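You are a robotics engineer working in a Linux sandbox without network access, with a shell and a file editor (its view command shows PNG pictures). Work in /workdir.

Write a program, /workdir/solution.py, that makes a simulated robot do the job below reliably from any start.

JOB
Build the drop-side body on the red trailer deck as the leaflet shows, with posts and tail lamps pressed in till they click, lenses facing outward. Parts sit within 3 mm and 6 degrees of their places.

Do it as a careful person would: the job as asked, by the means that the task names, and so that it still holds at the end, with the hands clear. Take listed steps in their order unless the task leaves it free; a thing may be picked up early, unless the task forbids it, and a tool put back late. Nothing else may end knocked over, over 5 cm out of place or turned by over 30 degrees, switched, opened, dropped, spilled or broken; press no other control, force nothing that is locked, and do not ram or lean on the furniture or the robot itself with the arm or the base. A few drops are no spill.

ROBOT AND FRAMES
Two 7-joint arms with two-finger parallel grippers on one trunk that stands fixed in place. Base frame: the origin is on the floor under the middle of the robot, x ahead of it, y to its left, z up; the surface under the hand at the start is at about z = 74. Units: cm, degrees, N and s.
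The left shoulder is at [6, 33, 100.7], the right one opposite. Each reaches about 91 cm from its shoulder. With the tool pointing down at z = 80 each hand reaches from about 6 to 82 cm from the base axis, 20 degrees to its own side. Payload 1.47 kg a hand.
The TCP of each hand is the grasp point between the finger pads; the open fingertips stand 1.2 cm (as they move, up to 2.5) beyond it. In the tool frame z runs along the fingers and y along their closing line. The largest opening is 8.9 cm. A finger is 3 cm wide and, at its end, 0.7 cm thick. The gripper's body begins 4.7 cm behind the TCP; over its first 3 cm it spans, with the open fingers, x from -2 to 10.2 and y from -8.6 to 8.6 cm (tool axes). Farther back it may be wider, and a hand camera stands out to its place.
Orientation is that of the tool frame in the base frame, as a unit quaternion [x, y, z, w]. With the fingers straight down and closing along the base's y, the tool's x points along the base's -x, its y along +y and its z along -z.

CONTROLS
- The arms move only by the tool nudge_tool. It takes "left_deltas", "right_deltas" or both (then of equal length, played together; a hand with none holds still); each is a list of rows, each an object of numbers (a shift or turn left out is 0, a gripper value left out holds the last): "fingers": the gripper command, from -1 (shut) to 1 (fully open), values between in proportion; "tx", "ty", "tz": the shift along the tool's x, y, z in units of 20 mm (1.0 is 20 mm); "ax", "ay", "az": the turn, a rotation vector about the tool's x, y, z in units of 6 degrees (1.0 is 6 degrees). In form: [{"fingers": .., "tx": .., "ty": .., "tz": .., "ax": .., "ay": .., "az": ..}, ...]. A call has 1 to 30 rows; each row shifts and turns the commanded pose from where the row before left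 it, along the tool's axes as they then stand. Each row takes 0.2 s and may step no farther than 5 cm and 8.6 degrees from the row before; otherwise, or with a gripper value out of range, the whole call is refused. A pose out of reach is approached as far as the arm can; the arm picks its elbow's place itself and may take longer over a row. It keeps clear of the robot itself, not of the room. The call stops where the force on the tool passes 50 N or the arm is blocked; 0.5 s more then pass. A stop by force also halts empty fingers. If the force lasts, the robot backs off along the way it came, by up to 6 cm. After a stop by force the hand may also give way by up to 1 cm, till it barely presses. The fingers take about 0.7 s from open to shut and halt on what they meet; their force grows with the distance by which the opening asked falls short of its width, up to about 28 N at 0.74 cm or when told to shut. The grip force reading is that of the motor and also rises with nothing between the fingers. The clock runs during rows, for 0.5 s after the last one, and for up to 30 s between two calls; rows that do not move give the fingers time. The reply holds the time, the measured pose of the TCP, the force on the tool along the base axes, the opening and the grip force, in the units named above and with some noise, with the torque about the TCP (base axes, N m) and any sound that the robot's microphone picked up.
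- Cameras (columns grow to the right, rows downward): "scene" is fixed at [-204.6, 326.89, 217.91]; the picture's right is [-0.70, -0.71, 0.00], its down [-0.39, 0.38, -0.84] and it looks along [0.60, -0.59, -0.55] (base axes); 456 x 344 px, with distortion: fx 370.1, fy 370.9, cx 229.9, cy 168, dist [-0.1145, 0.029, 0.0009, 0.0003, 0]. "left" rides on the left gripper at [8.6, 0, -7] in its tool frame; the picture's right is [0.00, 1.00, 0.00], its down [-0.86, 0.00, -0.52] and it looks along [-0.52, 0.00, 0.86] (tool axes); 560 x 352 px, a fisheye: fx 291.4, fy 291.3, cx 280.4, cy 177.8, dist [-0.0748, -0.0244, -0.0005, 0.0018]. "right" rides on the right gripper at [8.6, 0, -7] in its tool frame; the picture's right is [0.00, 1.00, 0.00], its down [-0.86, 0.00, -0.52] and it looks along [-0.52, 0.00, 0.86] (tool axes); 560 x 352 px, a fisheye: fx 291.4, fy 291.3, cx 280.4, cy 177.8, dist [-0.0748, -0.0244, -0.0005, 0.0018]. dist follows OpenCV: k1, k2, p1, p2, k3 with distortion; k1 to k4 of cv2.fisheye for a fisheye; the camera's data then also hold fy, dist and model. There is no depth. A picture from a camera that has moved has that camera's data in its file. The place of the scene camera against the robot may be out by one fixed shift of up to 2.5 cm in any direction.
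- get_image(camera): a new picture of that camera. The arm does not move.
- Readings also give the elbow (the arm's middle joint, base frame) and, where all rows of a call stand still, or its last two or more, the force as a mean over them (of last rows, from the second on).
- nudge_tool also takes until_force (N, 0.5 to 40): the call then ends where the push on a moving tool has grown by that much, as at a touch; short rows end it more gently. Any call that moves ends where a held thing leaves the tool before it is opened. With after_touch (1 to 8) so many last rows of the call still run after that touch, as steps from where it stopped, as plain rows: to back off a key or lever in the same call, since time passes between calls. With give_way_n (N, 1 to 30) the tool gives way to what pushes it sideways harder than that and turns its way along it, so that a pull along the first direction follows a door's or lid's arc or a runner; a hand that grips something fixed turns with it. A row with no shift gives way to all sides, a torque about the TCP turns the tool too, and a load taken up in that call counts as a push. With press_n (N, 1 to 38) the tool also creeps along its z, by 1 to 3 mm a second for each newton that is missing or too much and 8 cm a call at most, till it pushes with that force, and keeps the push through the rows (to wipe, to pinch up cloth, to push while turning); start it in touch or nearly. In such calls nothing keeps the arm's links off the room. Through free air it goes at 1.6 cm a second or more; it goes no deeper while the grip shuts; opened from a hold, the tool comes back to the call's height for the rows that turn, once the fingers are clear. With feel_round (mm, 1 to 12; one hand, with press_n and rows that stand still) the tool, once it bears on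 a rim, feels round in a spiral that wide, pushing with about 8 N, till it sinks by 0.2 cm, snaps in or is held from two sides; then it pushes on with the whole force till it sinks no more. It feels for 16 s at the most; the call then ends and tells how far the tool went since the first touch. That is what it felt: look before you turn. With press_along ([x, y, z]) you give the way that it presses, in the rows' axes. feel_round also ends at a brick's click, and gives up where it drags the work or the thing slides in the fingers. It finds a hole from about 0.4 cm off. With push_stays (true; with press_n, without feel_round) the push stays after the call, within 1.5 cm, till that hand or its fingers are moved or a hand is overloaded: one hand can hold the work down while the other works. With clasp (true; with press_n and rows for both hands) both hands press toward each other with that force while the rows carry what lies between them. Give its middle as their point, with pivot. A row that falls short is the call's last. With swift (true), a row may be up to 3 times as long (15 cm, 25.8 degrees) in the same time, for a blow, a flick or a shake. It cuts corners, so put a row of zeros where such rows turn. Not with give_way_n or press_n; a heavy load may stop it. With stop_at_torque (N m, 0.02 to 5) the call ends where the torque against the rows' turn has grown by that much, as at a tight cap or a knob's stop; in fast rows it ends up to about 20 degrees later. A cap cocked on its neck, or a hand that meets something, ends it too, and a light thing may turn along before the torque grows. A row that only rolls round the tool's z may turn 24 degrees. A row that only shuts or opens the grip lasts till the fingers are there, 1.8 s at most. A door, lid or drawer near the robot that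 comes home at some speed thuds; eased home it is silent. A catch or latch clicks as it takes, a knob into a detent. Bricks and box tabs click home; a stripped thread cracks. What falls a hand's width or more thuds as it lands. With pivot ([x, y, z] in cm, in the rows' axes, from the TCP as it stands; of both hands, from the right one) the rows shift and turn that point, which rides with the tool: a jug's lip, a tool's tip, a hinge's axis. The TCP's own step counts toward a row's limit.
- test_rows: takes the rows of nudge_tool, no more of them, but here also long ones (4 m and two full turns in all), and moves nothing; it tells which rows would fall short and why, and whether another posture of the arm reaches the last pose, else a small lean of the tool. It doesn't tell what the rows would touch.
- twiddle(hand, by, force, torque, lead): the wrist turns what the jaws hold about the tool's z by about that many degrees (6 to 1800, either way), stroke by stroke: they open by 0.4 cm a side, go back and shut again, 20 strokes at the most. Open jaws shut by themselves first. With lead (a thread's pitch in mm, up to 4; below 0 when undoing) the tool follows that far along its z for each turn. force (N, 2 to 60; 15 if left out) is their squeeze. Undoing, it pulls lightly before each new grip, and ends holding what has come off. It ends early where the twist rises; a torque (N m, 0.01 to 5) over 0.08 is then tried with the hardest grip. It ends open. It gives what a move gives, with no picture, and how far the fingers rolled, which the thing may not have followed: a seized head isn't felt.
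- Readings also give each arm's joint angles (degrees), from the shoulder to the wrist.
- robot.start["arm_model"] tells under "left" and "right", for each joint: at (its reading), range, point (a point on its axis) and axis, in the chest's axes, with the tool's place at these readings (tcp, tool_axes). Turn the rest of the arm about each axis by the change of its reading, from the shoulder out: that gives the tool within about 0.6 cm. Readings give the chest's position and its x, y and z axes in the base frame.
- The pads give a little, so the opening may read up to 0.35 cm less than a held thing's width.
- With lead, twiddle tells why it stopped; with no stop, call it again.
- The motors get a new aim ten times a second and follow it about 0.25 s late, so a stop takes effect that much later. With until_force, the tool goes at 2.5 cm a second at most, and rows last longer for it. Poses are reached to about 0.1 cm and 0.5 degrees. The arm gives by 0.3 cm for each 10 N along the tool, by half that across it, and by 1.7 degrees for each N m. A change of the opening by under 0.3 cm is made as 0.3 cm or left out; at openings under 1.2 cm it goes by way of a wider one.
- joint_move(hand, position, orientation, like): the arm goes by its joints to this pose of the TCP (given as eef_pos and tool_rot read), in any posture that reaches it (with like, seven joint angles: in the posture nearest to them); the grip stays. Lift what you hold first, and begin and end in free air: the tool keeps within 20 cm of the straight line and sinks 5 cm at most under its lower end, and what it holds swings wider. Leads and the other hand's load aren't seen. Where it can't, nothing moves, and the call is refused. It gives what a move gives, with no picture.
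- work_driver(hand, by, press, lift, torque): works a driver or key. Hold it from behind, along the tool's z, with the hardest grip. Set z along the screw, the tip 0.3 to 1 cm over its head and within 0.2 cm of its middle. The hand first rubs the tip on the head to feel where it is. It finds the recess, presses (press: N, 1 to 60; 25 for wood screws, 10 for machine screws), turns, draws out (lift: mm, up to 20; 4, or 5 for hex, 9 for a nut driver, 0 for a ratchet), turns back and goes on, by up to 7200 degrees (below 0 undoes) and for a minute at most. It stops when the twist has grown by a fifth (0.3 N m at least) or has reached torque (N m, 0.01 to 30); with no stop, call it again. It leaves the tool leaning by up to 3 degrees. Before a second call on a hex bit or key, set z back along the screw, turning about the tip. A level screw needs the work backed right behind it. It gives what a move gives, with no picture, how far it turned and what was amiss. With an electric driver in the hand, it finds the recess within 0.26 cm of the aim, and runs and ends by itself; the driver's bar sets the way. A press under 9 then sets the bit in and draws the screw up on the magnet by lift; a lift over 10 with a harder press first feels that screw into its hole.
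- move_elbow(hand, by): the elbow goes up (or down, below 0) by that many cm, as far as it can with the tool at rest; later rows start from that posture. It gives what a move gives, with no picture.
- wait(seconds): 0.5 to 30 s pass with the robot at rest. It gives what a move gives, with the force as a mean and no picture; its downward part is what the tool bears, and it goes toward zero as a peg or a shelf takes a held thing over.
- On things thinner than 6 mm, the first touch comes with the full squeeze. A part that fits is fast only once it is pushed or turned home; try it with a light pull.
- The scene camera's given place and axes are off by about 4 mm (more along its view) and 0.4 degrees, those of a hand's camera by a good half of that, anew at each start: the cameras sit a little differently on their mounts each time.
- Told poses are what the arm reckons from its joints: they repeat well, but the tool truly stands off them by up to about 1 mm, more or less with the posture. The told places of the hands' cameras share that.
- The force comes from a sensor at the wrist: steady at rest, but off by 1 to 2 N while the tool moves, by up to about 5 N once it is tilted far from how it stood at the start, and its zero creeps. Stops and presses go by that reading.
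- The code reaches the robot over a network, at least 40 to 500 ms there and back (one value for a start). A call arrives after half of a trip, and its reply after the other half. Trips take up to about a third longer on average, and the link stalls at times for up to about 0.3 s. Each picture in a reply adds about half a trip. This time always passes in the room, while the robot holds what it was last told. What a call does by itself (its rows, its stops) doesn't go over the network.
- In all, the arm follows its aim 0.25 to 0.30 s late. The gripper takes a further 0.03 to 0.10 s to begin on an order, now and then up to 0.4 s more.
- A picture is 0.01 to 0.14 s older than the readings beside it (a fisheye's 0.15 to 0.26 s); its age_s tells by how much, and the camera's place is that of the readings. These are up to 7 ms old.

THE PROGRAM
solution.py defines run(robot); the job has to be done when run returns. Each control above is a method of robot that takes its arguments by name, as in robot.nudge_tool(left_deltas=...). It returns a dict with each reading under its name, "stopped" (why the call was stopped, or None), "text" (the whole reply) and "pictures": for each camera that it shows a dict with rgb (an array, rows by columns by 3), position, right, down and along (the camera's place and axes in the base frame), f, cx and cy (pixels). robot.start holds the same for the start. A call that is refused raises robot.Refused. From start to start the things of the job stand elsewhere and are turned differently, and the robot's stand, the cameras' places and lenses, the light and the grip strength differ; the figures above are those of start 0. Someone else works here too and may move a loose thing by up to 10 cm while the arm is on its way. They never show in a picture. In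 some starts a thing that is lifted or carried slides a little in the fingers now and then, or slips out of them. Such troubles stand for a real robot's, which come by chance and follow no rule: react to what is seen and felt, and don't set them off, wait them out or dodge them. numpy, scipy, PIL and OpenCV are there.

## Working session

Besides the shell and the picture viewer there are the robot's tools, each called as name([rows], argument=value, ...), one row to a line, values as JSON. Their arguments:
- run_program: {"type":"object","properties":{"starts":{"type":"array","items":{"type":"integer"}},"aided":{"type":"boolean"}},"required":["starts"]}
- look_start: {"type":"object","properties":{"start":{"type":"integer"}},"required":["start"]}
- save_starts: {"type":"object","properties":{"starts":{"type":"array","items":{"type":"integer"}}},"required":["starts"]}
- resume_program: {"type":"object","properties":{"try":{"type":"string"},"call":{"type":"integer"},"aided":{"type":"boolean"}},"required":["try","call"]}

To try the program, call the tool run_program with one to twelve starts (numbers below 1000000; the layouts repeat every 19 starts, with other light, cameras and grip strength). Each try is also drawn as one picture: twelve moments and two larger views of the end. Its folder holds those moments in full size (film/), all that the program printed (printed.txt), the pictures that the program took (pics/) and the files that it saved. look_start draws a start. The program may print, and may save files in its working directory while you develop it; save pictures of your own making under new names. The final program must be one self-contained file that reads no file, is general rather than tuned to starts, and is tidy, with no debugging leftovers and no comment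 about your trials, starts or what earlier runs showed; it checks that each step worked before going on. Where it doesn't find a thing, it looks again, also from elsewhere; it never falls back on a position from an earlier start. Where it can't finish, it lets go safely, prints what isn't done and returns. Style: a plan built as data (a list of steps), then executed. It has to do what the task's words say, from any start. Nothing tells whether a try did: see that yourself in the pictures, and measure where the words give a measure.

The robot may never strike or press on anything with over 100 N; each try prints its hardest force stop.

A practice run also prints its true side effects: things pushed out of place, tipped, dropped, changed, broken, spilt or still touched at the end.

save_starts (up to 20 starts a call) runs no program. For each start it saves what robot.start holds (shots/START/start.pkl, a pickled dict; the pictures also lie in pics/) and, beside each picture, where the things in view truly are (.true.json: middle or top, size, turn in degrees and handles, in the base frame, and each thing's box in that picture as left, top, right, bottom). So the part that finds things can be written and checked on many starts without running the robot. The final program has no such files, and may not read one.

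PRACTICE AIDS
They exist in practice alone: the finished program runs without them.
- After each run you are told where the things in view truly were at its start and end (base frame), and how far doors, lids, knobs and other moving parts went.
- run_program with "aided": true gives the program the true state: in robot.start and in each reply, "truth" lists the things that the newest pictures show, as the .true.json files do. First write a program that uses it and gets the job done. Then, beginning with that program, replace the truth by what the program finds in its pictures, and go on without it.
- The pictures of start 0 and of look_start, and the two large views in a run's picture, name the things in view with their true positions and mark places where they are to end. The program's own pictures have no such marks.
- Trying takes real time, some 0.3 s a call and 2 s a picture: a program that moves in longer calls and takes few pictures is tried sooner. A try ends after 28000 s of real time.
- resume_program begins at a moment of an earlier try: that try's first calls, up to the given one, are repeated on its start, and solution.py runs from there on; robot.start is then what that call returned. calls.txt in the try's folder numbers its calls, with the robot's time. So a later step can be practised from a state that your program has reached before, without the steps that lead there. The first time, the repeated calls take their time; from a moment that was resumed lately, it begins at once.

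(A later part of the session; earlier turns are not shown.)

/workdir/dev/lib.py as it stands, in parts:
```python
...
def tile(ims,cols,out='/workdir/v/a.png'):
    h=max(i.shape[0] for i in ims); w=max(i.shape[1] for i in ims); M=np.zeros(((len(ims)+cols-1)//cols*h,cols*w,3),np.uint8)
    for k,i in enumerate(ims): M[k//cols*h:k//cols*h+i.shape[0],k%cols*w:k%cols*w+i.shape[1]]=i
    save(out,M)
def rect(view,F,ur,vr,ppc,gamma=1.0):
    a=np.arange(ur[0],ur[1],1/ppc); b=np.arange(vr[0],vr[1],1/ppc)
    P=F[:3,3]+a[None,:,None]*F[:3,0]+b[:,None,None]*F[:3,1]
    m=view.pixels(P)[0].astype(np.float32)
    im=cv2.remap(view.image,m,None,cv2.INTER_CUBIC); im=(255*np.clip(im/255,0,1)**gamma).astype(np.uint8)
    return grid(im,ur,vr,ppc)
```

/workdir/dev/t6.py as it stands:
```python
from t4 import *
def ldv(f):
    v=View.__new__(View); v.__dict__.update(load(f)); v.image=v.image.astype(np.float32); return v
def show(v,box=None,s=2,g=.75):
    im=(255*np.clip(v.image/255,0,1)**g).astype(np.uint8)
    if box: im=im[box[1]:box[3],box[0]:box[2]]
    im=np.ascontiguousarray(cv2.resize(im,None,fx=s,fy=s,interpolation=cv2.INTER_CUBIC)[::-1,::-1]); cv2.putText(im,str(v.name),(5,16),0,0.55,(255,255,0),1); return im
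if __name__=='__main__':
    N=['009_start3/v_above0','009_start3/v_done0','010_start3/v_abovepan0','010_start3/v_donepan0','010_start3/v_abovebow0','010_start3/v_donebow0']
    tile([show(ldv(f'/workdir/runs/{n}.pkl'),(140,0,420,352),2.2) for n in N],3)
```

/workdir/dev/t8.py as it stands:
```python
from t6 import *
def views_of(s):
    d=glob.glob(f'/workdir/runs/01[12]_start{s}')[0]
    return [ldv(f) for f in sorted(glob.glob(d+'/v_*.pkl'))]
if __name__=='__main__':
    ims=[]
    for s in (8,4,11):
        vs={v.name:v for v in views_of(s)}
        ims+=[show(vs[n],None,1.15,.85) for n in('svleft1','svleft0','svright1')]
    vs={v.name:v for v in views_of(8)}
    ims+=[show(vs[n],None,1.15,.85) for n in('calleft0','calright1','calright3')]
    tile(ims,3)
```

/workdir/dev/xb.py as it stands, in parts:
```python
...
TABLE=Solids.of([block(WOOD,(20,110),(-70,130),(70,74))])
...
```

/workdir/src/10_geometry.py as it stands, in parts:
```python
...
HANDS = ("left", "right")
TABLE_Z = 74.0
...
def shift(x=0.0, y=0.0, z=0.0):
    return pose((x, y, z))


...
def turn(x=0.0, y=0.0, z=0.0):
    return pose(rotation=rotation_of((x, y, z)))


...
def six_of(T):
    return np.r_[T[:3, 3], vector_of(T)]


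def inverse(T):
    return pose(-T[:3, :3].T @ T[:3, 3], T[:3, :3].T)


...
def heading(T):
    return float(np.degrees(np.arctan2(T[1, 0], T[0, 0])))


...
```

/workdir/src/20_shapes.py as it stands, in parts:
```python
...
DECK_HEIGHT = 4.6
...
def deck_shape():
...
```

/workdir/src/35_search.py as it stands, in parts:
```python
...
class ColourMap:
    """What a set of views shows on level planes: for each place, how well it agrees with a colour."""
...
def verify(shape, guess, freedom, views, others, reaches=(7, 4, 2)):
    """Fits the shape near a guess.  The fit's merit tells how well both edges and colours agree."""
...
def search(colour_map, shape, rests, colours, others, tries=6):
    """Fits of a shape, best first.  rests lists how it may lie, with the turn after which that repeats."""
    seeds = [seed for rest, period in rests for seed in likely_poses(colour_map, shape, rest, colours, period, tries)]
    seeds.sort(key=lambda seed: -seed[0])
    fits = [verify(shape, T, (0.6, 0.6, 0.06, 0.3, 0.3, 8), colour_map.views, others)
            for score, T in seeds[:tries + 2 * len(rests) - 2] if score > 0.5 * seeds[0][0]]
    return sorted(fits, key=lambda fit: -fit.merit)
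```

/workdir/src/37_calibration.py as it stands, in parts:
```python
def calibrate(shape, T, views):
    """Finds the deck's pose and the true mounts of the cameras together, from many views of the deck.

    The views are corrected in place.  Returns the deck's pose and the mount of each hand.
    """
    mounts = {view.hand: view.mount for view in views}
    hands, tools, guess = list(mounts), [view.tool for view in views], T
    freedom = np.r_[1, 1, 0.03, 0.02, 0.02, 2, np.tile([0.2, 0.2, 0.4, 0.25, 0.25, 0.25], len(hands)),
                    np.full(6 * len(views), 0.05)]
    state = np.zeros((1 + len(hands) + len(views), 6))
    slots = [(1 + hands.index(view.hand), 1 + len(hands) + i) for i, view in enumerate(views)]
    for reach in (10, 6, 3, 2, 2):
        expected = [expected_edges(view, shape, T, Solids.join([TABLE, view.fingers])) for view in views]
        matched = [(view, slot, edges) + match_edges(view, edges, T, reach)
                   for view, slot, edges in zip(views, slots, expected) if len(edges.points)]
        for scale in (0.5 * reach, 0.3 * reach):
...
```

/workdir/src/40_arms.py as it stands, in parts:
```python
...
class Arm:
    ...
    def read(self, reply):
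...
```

View /workdir/v/a.png

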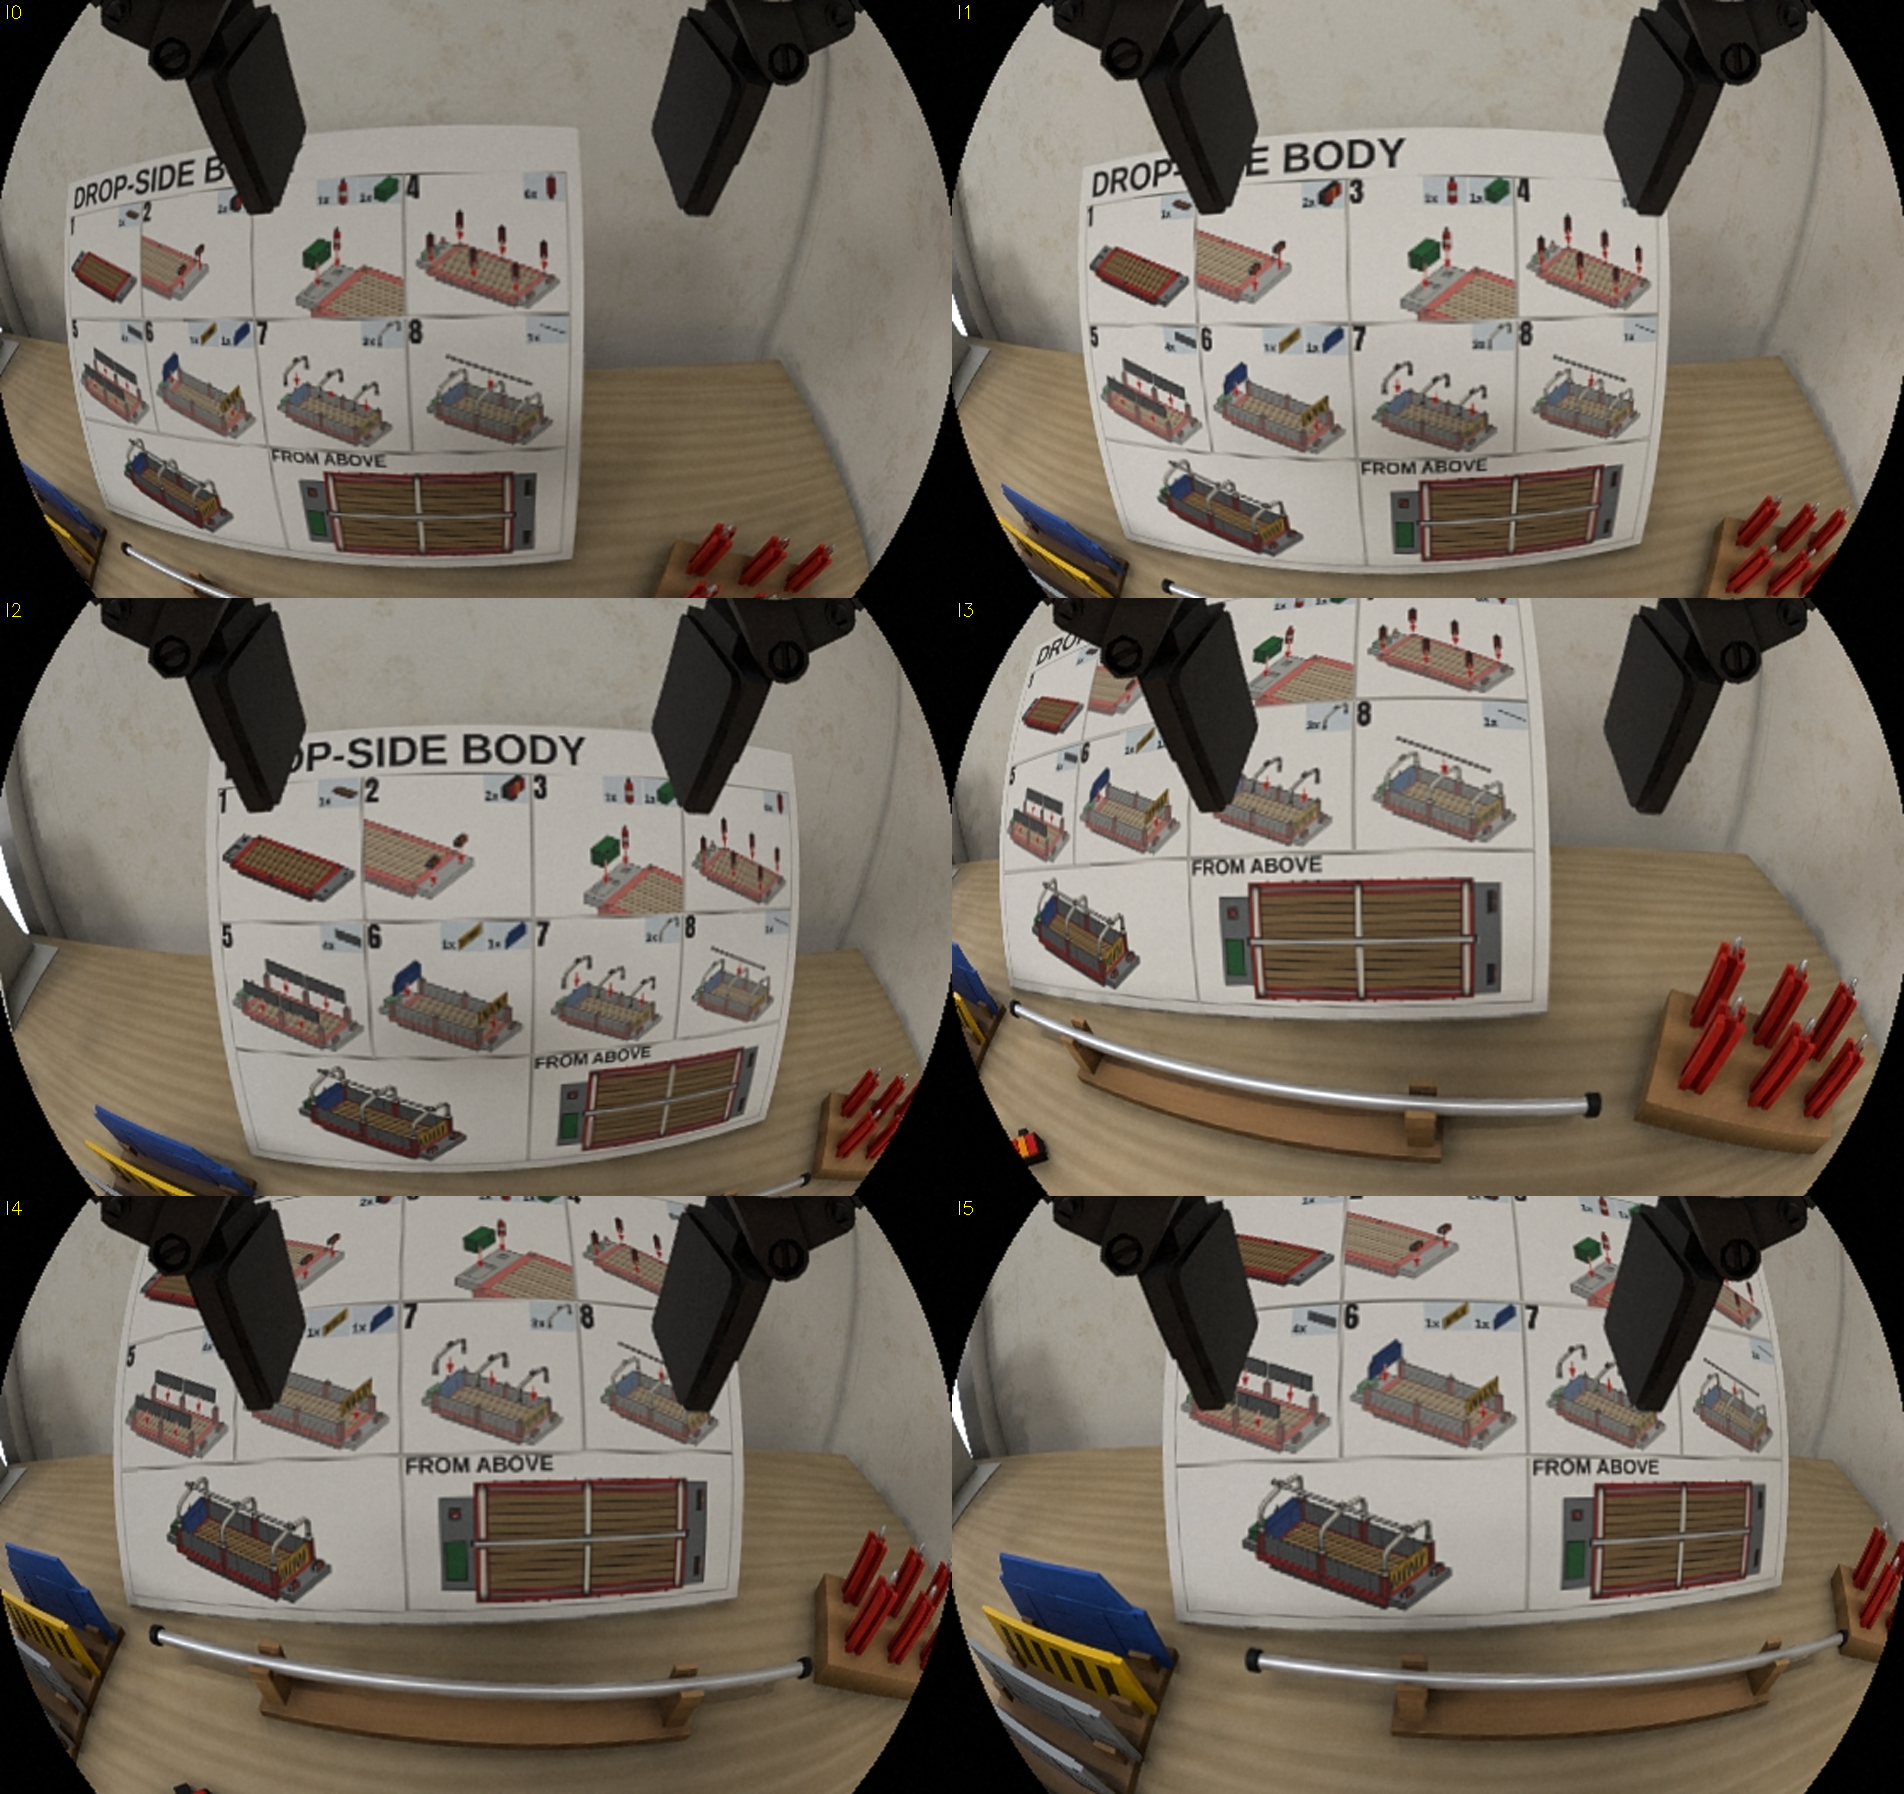

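View /workdir/v/b.png

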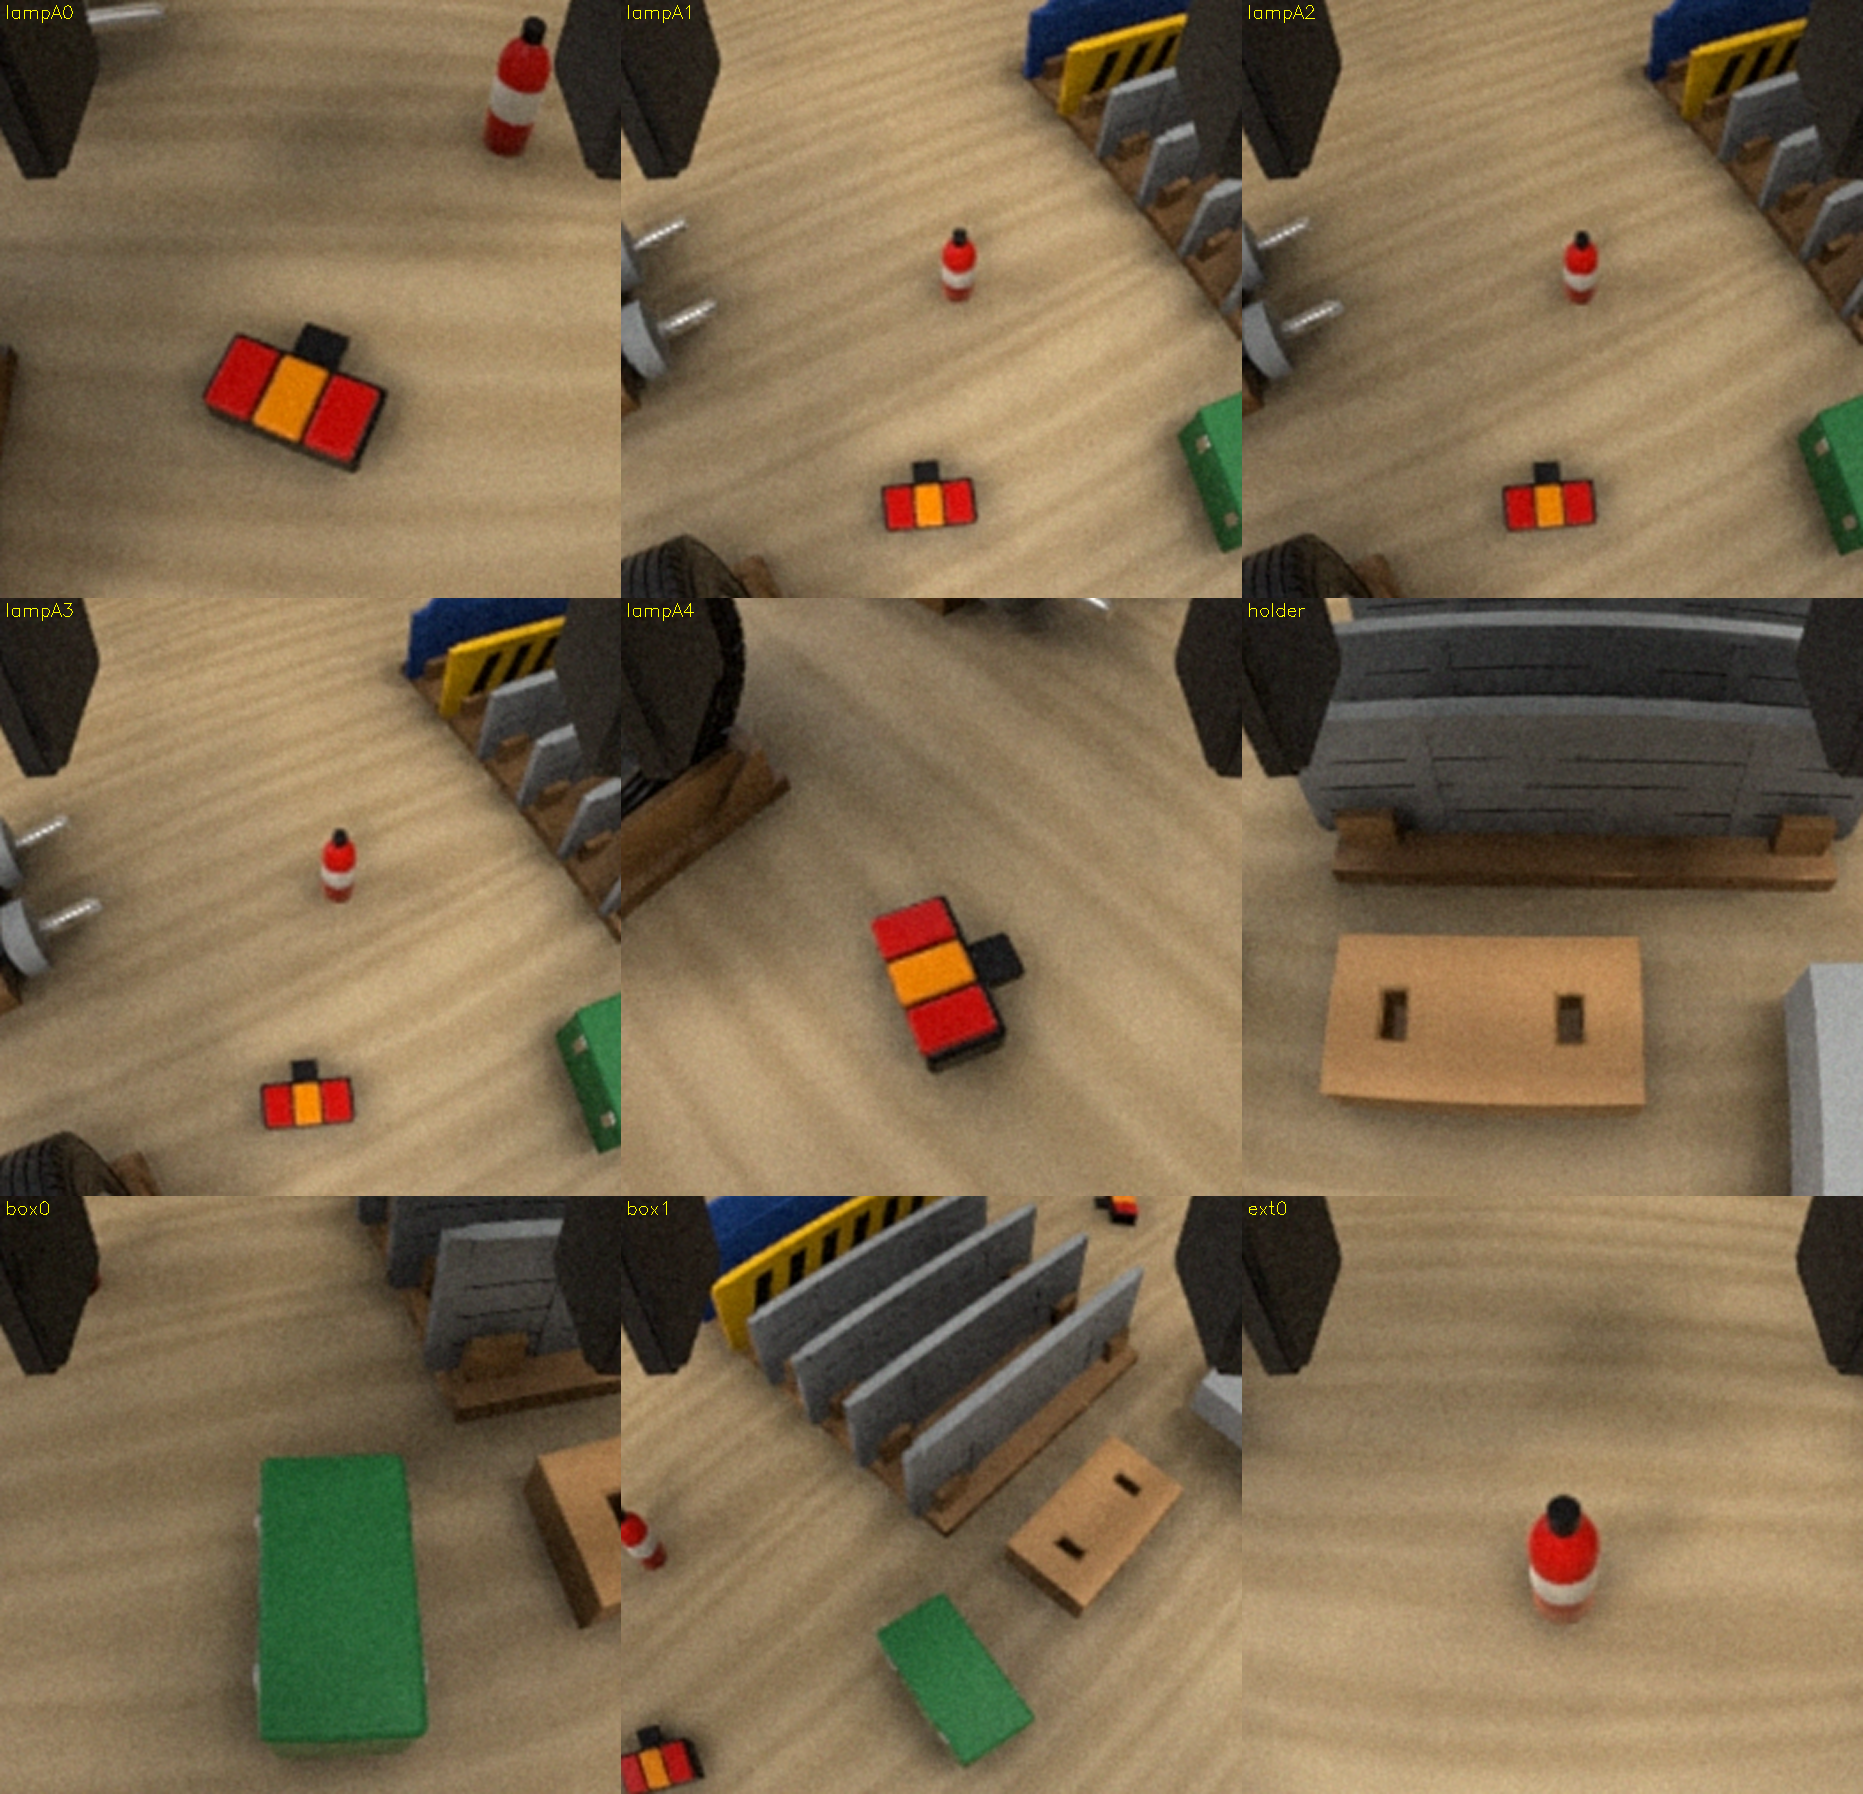

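```bash
cd /workdir && python - <<'E'
import re
p='src/37_calibration.py'; s=open(p).read()
s=s.replace("    hands, tools, guess = list(mounts), [view.tool for view in views], T\n","    hands, tools = list(mounts), [view.tool for view in views]\n    T = guess = shift(T[0, 3], T[1, 3], TABLE_Z + DECK_HEIGHT) @ turn(z=heading(T))\n")
open(p,'w').write(s)
E
cat > dev/t9.py <<'E'
from t8 import *
D=deck_shape(); out={}
for s in range(19):
    vs=views_of(s); t=time.time()
    M0={v.hand:v.mount for v in vs}
    fits=search(ColourMap([v for v in vs if not v.name.startswith('cal')]),D,[(shift(0,0,78.6),360)],(RED,GREY),TABLE)
    cal=[v for v in vs if v.name.startswith('cal')]
    T,M=calibrate(D,fits[0].T,cal)
    for v in vs: v.mount=M[v.hand]
    tr=TT(tt('trailer deck',s)[0],78.6)@shift(.5)
    a=verify(D,T,(.3,.3,.03,.1,.1,1),vs,TABLE); b=verify(D,T@turn(z=180),(.3,.3,.03,.1,.1,1),vs,TABLE)
    print(s,'%.1f s'%(time.time()-t),six_of(inverse(tr)@T).round(2),'%.2f %.2f | %.2f %.2f'%(a.merit,b.merit,fits[0].merit,fits[1].merit),[six_of(inverse(M0[h])@M[h]).round(2) for h in HANDS])
    out[s]=(T,M)
pickle.dump(out,open('/workdir/dev/cal19.pkl','wb'))
E
cd dev && python t9.py
```

```text
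0 4.7 s [-0.07  0.07 -0.   -0.01  0.    0.4 ] 0.69 0.61 | 0.52 0.43 [array([-0.19,  0.07,  0.22, -0.05,  0.03,  0.07]), array([ 0.04,  0.19,  0.52,  0.01, -0.26,  0.05])]
1 4.6 s [ 0.06  0.01 -0.   -0.01  0.01  0.27] 0.66 0.60 | 0.55 0.54 [array([ 0.29, -0.03,  0.32, -0.01, -0.07,  0.02]), array([ 0.08, -0.12,  0.07,  0.21, -0.3 , -0.19])]
2 4.6 s [ 0.13 -0.07  0.    0.01  0.   -0.32] 0.67 0.58 | 0.59 0.59 [array([ 0.07, -0.07, -0.25, -0.01, -0.14, -0.03]), array([-0.15,  0.17, -0.3 ,  0.07, -0.09,  0.08])]
3 4.7 s [ 0.01 -0.06  0.    0.01 -0.   -0.21] 0.80 0.72 | 0.38 0.37 [array([ 0.16,  0.16,  0.13,  0.06,  0.26, -0.01]), array([ 0.13,  0.16,  0.51, -0.17,  0.04, -0.13])]
4 4.7 s [ 0.01  0.01 -0.01 -0.01 -0.01  0.43] 0.66 0.59 | 0.43 0.36 [array([ 0.05,  0.22, -0.27, -0.15, -0.01,  0.12]), array([-0.1 ,  0.21,  0.37,  0.09, -0.13, -0.01])]
5 4.7 s [-0.06  0.1   0.   -0.    0.01  0.45] 0.62 0.56 | 0.44 0.43 [array([-0.14,  0.06,  0.09, -0.12, -0.15,  0.02]), array([-0.09, -0.03, -0.86, -0.17, -0.05, -0.1 ])]
6 4.8 s [ 0.01 -0.03  0.01 -0.01 -0.01  0.72] 0.64 0.56 | 0.45 0.37 [array([-0.01,  0.15, -0.16, -0.16, -0.15, -0.06]), array([ 0.02,  0.17, -0.11,  0.1 , -0.05, -0.08])]
7 4.4 s [ 0.02  0.04 -0.02  0.01  0.01 -0.34] 0.54 0.52 | 0.38 0.31 [array([ 0.05, -0.11, -0.43,  0.06,  0.16,  0.22]), array([ 0.08,  0.07, -0.59, -0.17,  0.12, -0.07])]
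8 4.4 s [-0.15  0.05  0.01 -0.   -0.   -0.35] 0.68 0.66 | 0.41 0.39 [array([-0.11,  0.06, -0.19,  0.02,  0.13, -0.1 ]), array([ 0.02,  0.06,  0.08, -0.17, -0.27,  0.28])]
9 4.1 s [-0.03 -0.04  0.01 -0.    0.01  0.41] 0.59 0.54 | 0.50 0.50 [array([ 0.16,  0.05, -0.17, -0.19, -0.19, -0.06]), array([ 0.1 , -0.1 , -0.31, -0.02,  0.1 , -0.02])]
10 4.4 s [-0.09 -0.06 -0.   -0.01  0.01 -0.64] 0.68 0.60 | 0.49 0.37 [array([ 0.29, -0.02, -0.28,  0.11, -0.27,  0.06]), array([-0.04,  0.23,  0.13, -0.25,  0.17,  0.1 ])]
11 4.6 s [-0.01  0.01 -0.01 -0.01 -0.   -0.19] 0.59 0.51 | 0.45 0.39 [array([ 0.19,  0.16, -0.2 , -0.2 ,  0.28,  0.08]), array([ 0.1 ,  0.19, -0.59, -0.02,  0.18, -0.12])]
12 4.5 s [-0.12 -0.02  0.01 -0.    0.01 -0.51] 0.70 0.67 | 0.49 0.41 [array([ 0.25,  0.12, -0.26,  0.01,  0.03,  0.03]), array([ 0.02,  0.11, -0.23, -0.12, -0.27,  0.13])]
13 4.6 s [-0.06  0.03 -0.01 -0.01  0.    0.36] 0.67 0.61 | 0.47 0.42 [array([-0.12,  0.26, -0.27, -0.19,  0.03,  0.11]), array([ 0.05, -0.04, -0.13,  0.17, -0.04, -0.05])]
14 4.6 s [ 0.02 -0.09 -0.   -0.01 -0.01  0.19] 0.68 0.61 | 0.53 0.51 [array([ 0.15, -0.04, -0.25,  0.  , -0.39,  0.03]), array([ 0.22,  0.2 ,  0.08, -0.13, -0.2 , -0.19])]
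15 4.5 s [ 0.1   0.01  0.   -0.   -0.01 -0.17] 0.64 0.57 | 0.35 0.31 [array([ 0.12, -0.04, -0.02, -0.06,  0.22,  0.04]), array([ 0.19,  0.06, -0.41, -0.16,  0.17, -0.12])]
16 4.5 s [-0.02 -0.05 -0.01 -0.   -0.   -0.29] 0.55 0.45 | 0.54 0.44 [array([ 0.18,  0.24, -0.28,  0.26,  0.09, -0.02]), array([ 0.05, -0.12, -0.51, -0.15,  0.08,  0.02])]
17 4.7 s [ 0.08  0.04  0.01 -0.   -0.01 -0.35] 0.69 0.58 | 0.54 0.53 [array([-0.  ,  0.04,  0.04,  0.06,  0.11, -0.31]), array([ 0.23, -0.1 , -0.31, -0.26,  0.12,  0.02])]
18 5.0 s [-0.05 -0.05 -0.01 -0.01 -0.01  0.24] 0.68 0.61 | 0.50 0.44 [array([ 0.18,  0.05,  0.07,  0.06,  0.42, -0.18]), array([ 0.17, -0.11, -0.18, -0.1 , -0.07,  0.3 ])]
```

```bash
cd /workdir/dev && cat > t10.py <<'E'
from t8 import *
def plane(F,vs,ur,vr,ppc): return [rect(v,F@turn(x=180),ur,vr,ppc,.8) for v in vs]
ims=[]
ims+=plane(shift(74.37,-40.1,76)@turn(z=-119),[V('post0','right'),V('post1','right')],(-10,10),(-7,7),31)
ims+=plane(shift(52.29,-43.8,75)@turn(z=-68.2),[V('bow0','right')],(-11,11),(-7.5,7.5),28)
ims+=plane(shift(68.05,20.4,74.8)@turn(z=-91+90),[V('pan2','left')],(-12,12),(-8.5,8.5),26)
ims+=plane(shift(74.5,-10.6,74.6)@turn(z=-94),[V('pole1','right')],(-15,15),(-8,8),20.5)
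ims+=plane(shift(54,22.5,75.6)@turn(z=-90),[V('holder','left','004_start3')],(-6,6),(-4,4),50)
for n in('pole0',): ims.append(show(V(n,'right'),None,1.1))
ims.append(show(V('bow1','right'),None,1.1)); ims.append(show(V('pan5','left'),None,1.1))
tile(ims,3)
E
python t10.py
```

```text
(no output)
```

View /workdir/v/a.png

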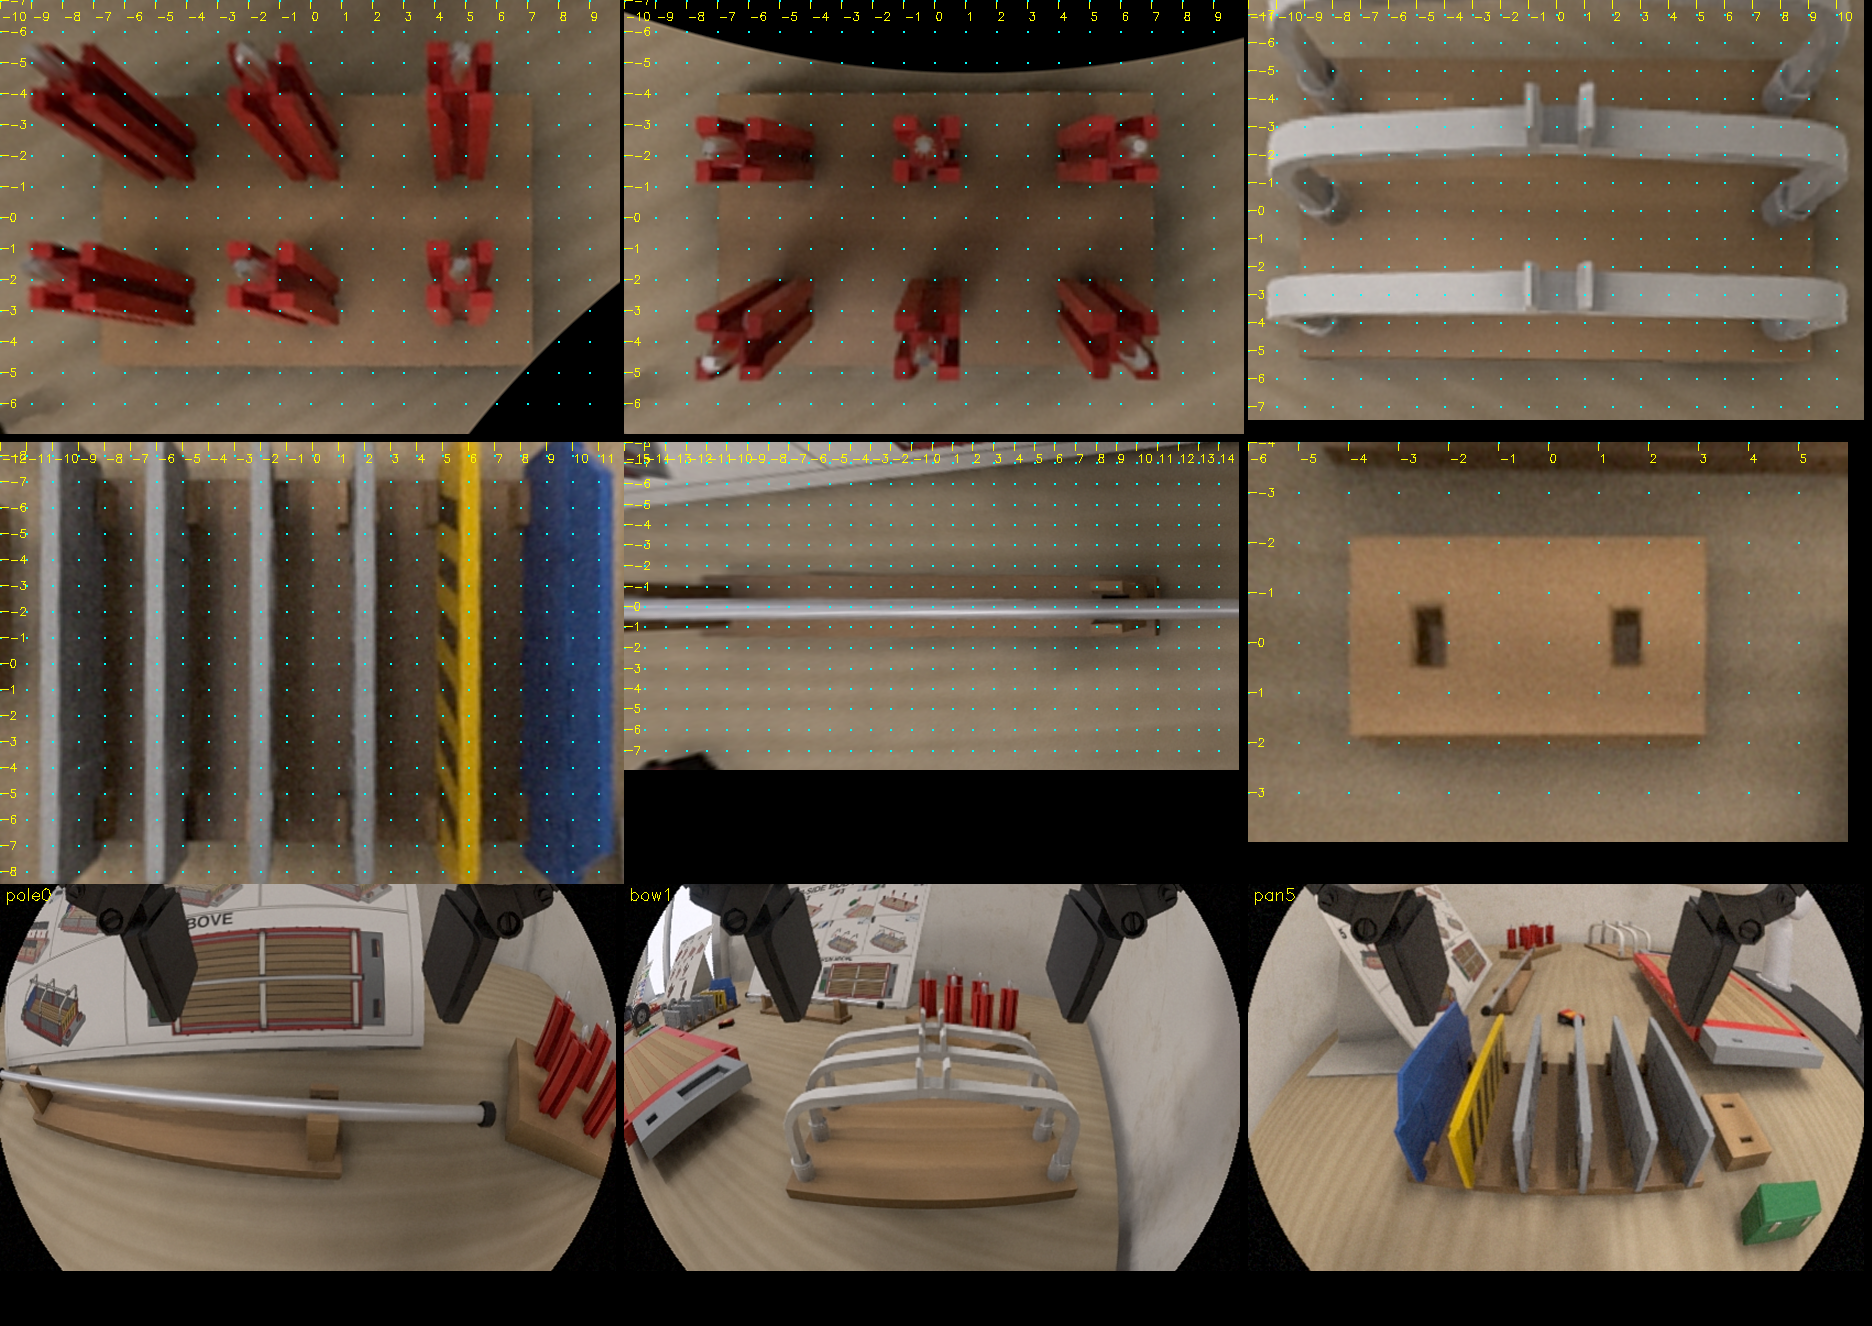

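```bash
cd /workdir && grep -v "^try\|^\[" runs/010_start3/log.txt | cut -c1-190 | sed -n 1,75p
```

```text
regrip r t164.4 [ 36.05 -19.63  83.77] err [-0.    0.   -0.03] [-0.15  0.33 -0.08] F [-0.3  0.  -0.1] Tq [ 0.01 -0.04  0.01] w1.60 g28  
press r t166.5 [ 36.   -19.63  83.65] err [-0.05  0.   -0.15] [-0.4   0.25 -0.08] F [-4.  -1.9  3. ] Tq [-0.03 -0.15  0.  ] w1.60 g28 row 7 (right hand): UF {'heard': 'snap'}
open r t167.6 [ 36.06 -19.54  83.65] err [ 0.01  0.09 -0.15] [-0.4   0.25 -0.08] F [-0.2  0.2 -0.3] Tq [-0.02 -0.01  0.01] w3.20 g0  
True
hover r t175.8 [ 74.23 -45.45  89.22] err [-0.01  0.02  0.02] [0.04 0.16 0.18] F [0.2 0.2 0.2] Tq [-0.03  0.02  0.01] w8.88 g0  
fit p5 [-0.04 -0.14 -0.    0.08  0.1  -0.36] 0.85 54 [0.05 0.03 0.03 0.36 0.44 1.51]
at r t179.6 [ 74.14 -45.4   81.14] err [ 0.01 -0.03 -0.06] [0.01 0.02 0.03] F [0.  0.4 0. ] Tq [-0.05  0.    0.  ] w3.16 g0  
closed r t180.7 [ 74.15 -45.4   81.16] err [ 0.02 -0.03 -0.04] [0.01 0.02 0.03] F [ 0.   0.4 -0.4] Tq [-0.05 -0.01  0.01] w1.60 g28  
fit p5 at grip [-0.01  0.03 -0.03  0.04  0.03  0.03] 0.68 61 [0.09 0.03 0.07 0.28 0.47 1.7 ]
lift r t182.3 [ 74.06 -45.41  84.18] err [-0.07 -0.04 -0.02] [0.01 0.02 0.03] F [-0.1  0.1 -0.6] Tq [-0.01 -0.01  0.01] w1.60 g28  
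fit held [-0.06  0.05 -0.01 -0.04  0.07  0.08] 0.60 60 [0.09 0.03 0.07 0.34 0.79 0.92]
H [-0.02  0.03 -0.04  0.02 -0.    0.03] [-0.02  0.   -0.01  0.06 -0.03 -0.  ] [-0.07 -0.05  0.    0.02 -0.11 -0.08]
True
above r t188.0 [36.79 -3.74 87.32] err [ 0.01 -0.02  0.02] [ 0.18 -0.1   0.11] F [-0.1  0.5 -0.5] Tq [-0.06 -0.02  0.  ] w1.60 g28  
fit held [-0.14 -0.01 -0.08 -0.38  0.36  0.24] 0.66 60 [0.07 0.03 0.09 0.41 0.71 1.29]
fit deck [ 0.34 -0.12  0.01 -0.06  0.1   0.02] 0.97 369 [0.03 0.01 0.03 0.11 0.06 0.06]
pre r t189.3 [36.82 -4.08 85.86] err [ 0.17 -0.02  2.04] [ 0.08 -0.16  0.09] F [-0.1  0.5 -0.5] Tq [-0.07 -0.02  0.01] w1.60 g28  
{'press_n': 6, 'give_way_n': 1, 'still': 10} r t194.2 [36.76 -4.07 84.89] err [ 0.11 -0.01  1.07] [-0.24  0.01  0.17] F [-0.9 -0.5  5.8] Tq [-0.02  0.01  0.01] w1.60 g28  
pre r t196.4 [36.47 -3.99 85.53] err [-0.18  0.07  1.71] [-0.08  0.    0.09] F [ 0.  -0.1 -0.4] Tq [ 0.04 -0.01  0.01] w1.60 g28  
{'press_n': 10, 'give_way_n': 1, 'still': 10} r t201.1 [36.7  -3.97 84.9 ] err [0.05 0.09 1.08] [0.18 0.4  0.09] F [1.  0.7 7.7] Tq [ 0.01 -0.12  0.  ] w1.60 g28  
pre r t203.5 [36.22 -4.31 85.29] err [-0.43 -0.25  1.47] [-0.55  0.5   0.09] F [ 0.1  0.2 -0.4] Tq [-0.01  0.02  0.01] w1.60 g27  
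{'give_way_n': 1} r t207.7 [36.33 -4.31 85.06] err [-0.32 -0.25  1.24] [-0.63  0.42  0.09] F [-1.3 -1.6 13.9] Tq [-0.07  0.06  0.01] w1.60 g28  
pre r t210.0 [36.45 -4.53 85.09] err [-0.2  -0.47  1.27] [-0.14  0.73 -0.07] F [ 0.   0.3 -0.2] Tq [-0.02 -0.01  0.01] w1.60 g28  
{'press_n': 12, 'still': 10} r t213.8 [36.56 -4.43 85.08] err [-0.09 -0.37  1.26] [-0.07  0.49  0.09] F [-1.9 -1.4 10.6] Tq [-0.12  0.    0.  ] w1.60 g28  
pre r t216.1 [36.13 -4.02 85.19] err [-0.52  0.04  1.37] [-0.24  0.01 -0.4 ] F [ 0.4  0.  -1. ] Tq [0.01 0.07 0.02] w1.60 g28  
{'press_n': 8, 'feel_round': 4, 'still': 4} r t224.1 [36.64 -3.98 83.87] err [-0.01  0.08  0.05] [-0.17 -0.4  -0.07] F [-0.1 -0.3  0.9] Tq [0.   0.01 0.01] w1.60 g28 row 4 (right hand): it s
until r t231.6 [36.7  -4.01 83.74] err [ 0.05  0.05 -0.08] [ 0.16 -0.08  0.09] F [-0.3 -0.4  0.6] Tq [0.02 0.01 0.02] w1.60 g28 row 23 (right hand): UF {'heard': 'snap'}
open r t232.7 [36.7  -4.01 83.74] err [ 0.05  0.05 -0.08] [ 0.16 -0.08  0.09] F [ 0.   0.1 -0.3] Tq [0.01 0.   0.01] w3.20 g0  
True
hover l t244.1 [59.81 20.56 88.06] err [ 0.01 -0.04  0.06] [ 0.08  0.08 -0.13] F [0.4 0.  0.4] Tq [0.01 0.06 0.  ] w8.88 g0  
fit pan0 [-0.05  0.02 -0.   -0.    0.02 -0.16] 0.97 90 [0.06 0.04 0.03 0.5  0.49 0.12]
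at l t248.4 [59.83 20.64 80.06] err [ 0.01 -0.01  0.06] [0.07 0.08 0.03] F [0.2 0.1 0.1] Tq [-0.01  0.04  0.  ] w2.16 g0  
closed l t249.5 [59.81 20.64 80.05] err [-0.01 -0.01  0.05] [0.07 0.08 0.03] F [0.  0.  0.1] Tq [ 0.02  0.05 -0.01] w0.56 g26  
fit pan0 at grip [ 0.08 -0.02  0.04  0.1   0.16  0.03] 0.87 81 [0.04 0.03 0.08 0.4  0.43 0.11]
lift l t251.1 [59.75 20.63 82.96] err [-0.07 -0.02 -0.04] [0.07 0.24 0.03] F [-0.1 -0.1 -0.2] Tq [0.02 0.01 0.  ] w0.56 g27  
fit held [ 0.11  0.07 -0.02  0.5   0.05  0.09] 0.80 86 [0.03 0.04 0.08 0.46 0.51 0.1 ]
H [ 0.01  0.01  0.05 -0.08 -0.06  0.03] [-0.09 -0.02  0.01 -0.18  0.1   0.  ] [-0.2   0.01  0.03 -0.68  0.15 -0.08]
True
above l t257.5 [ 36.46 -11.41  90.85] err [0.02 0.03 0.02] [ 0.13 -0.04  0.11] F [ 0.  -0.2 -0.2] Tq [0.04 0.02 0.  ] w0.56 g27  
fit held [ 0.03  0.    0.02  0.   -0.33 -0.02] 0.74 68 [0.07 0.05 0.14 0.6  0.9  0.13]
fit deck [ 0.43  0.02  0.04 -0.02  0.02  0.09] 0.90 328 [0.05 0.01 0.04 0.13 0.11 0.1 ]
until l t296.9 [ 36.34 -11.92  83.82] err [-0.1  -0.05 -0.05] [ 0.02 -0.13  0.03] F [ 2.2 -2.7 -0.1] Tq [ 0.01 -0.09  0.  ] w0.56 g27 row 18 (left hand): UF 
True
hover r t312.2 [ 48.61 -45.26  91.35] err [ 0.03 -0.01  0.05] [-0.03  0.16 -0.2 ] F [ 0.1  0.2 -0.1] Tq [-0.02  0.01  0.  ] w8.88 g0  
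fit bow0 [ 0.12 -0.1   0.    0.02 -0.07 -0.44] 1.00 98 [0.04 0.04 0.03 0.37 0.48 0.12]
at r t316.4 [ 48.52 -45.35  83.26] err [-0.    0.04 -0.04] [ 0.06  0.05 -0.01] F [-0.1  0.3 -0.3] Tq [-0.03 -0.01  0.01] w2.84 g0  
closed r t317.7 [ 48.52 -45.35  83.28] err [-0.    0.04 -0.02] [-0.1   0.02 -0.01] F [-0.2  0.2  0. ] Tq [-0.02  0.    0.  ] w1.00 g28  
fit bow0 at grip [ 0.04 -0.05 -0.01  0.35 -0.37 -0.15] 0.94 120 [0.03 0.04 0.04 0.27 0.33 0.13]
lift r t319.4 [ 48.49 -45.36  86.34] err [-0.03  0.03  0.04] [-0.01 -0.05 -0.01] F [-0.2  0.3 -0.2] Tq [-0.03 -0.03  0.  ] w1.00 g27  
fit held [-0.04  0.07  0.04  0.17 -0.65  0.07] 0.87 102 [0.03 0.05 0.04 0.34 0.38 0.15]
H [-0.04 -0.01 -0.02 -0.06  0.09 -0.01] [-0.03 -0.12 -0.01 -0.41 -0.28  0.14] [ 0.1  -0.07 -0.05 -0.58 -0.93  0.07]
True
above r t326.3 [ 43.9  -20.12  94.63] err [-0.04 -0.03 -0.02] [ 0.02  0.14 -0.04] F [-0.5 -0.1 -0.5] Tq [ 0.01 -0.05  0.  ] w1.00 g28  
fit held [-0.03 -0.   -0.01 -0.09  0.5   0.13] 0.76 113 [0.04 0.04 0.05 0.37 0.71 0.12]
fit deck [ 0.3   0.41 -0.03 -0.19  0.1   0.  ] 0.91 498 [0.02 0.01 0.03 0.07 0.12 0.05]
until r t363.5 [ 43.84 -20.38  92.12] err [0.24 0.12 0.  ] [ 0.07  0.36 -0.04] F [-0.1  0.2 -0.2] Tq [-0.01 -0.06  0.01] w1.00 g28 row 12 (right hand): UF 
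```

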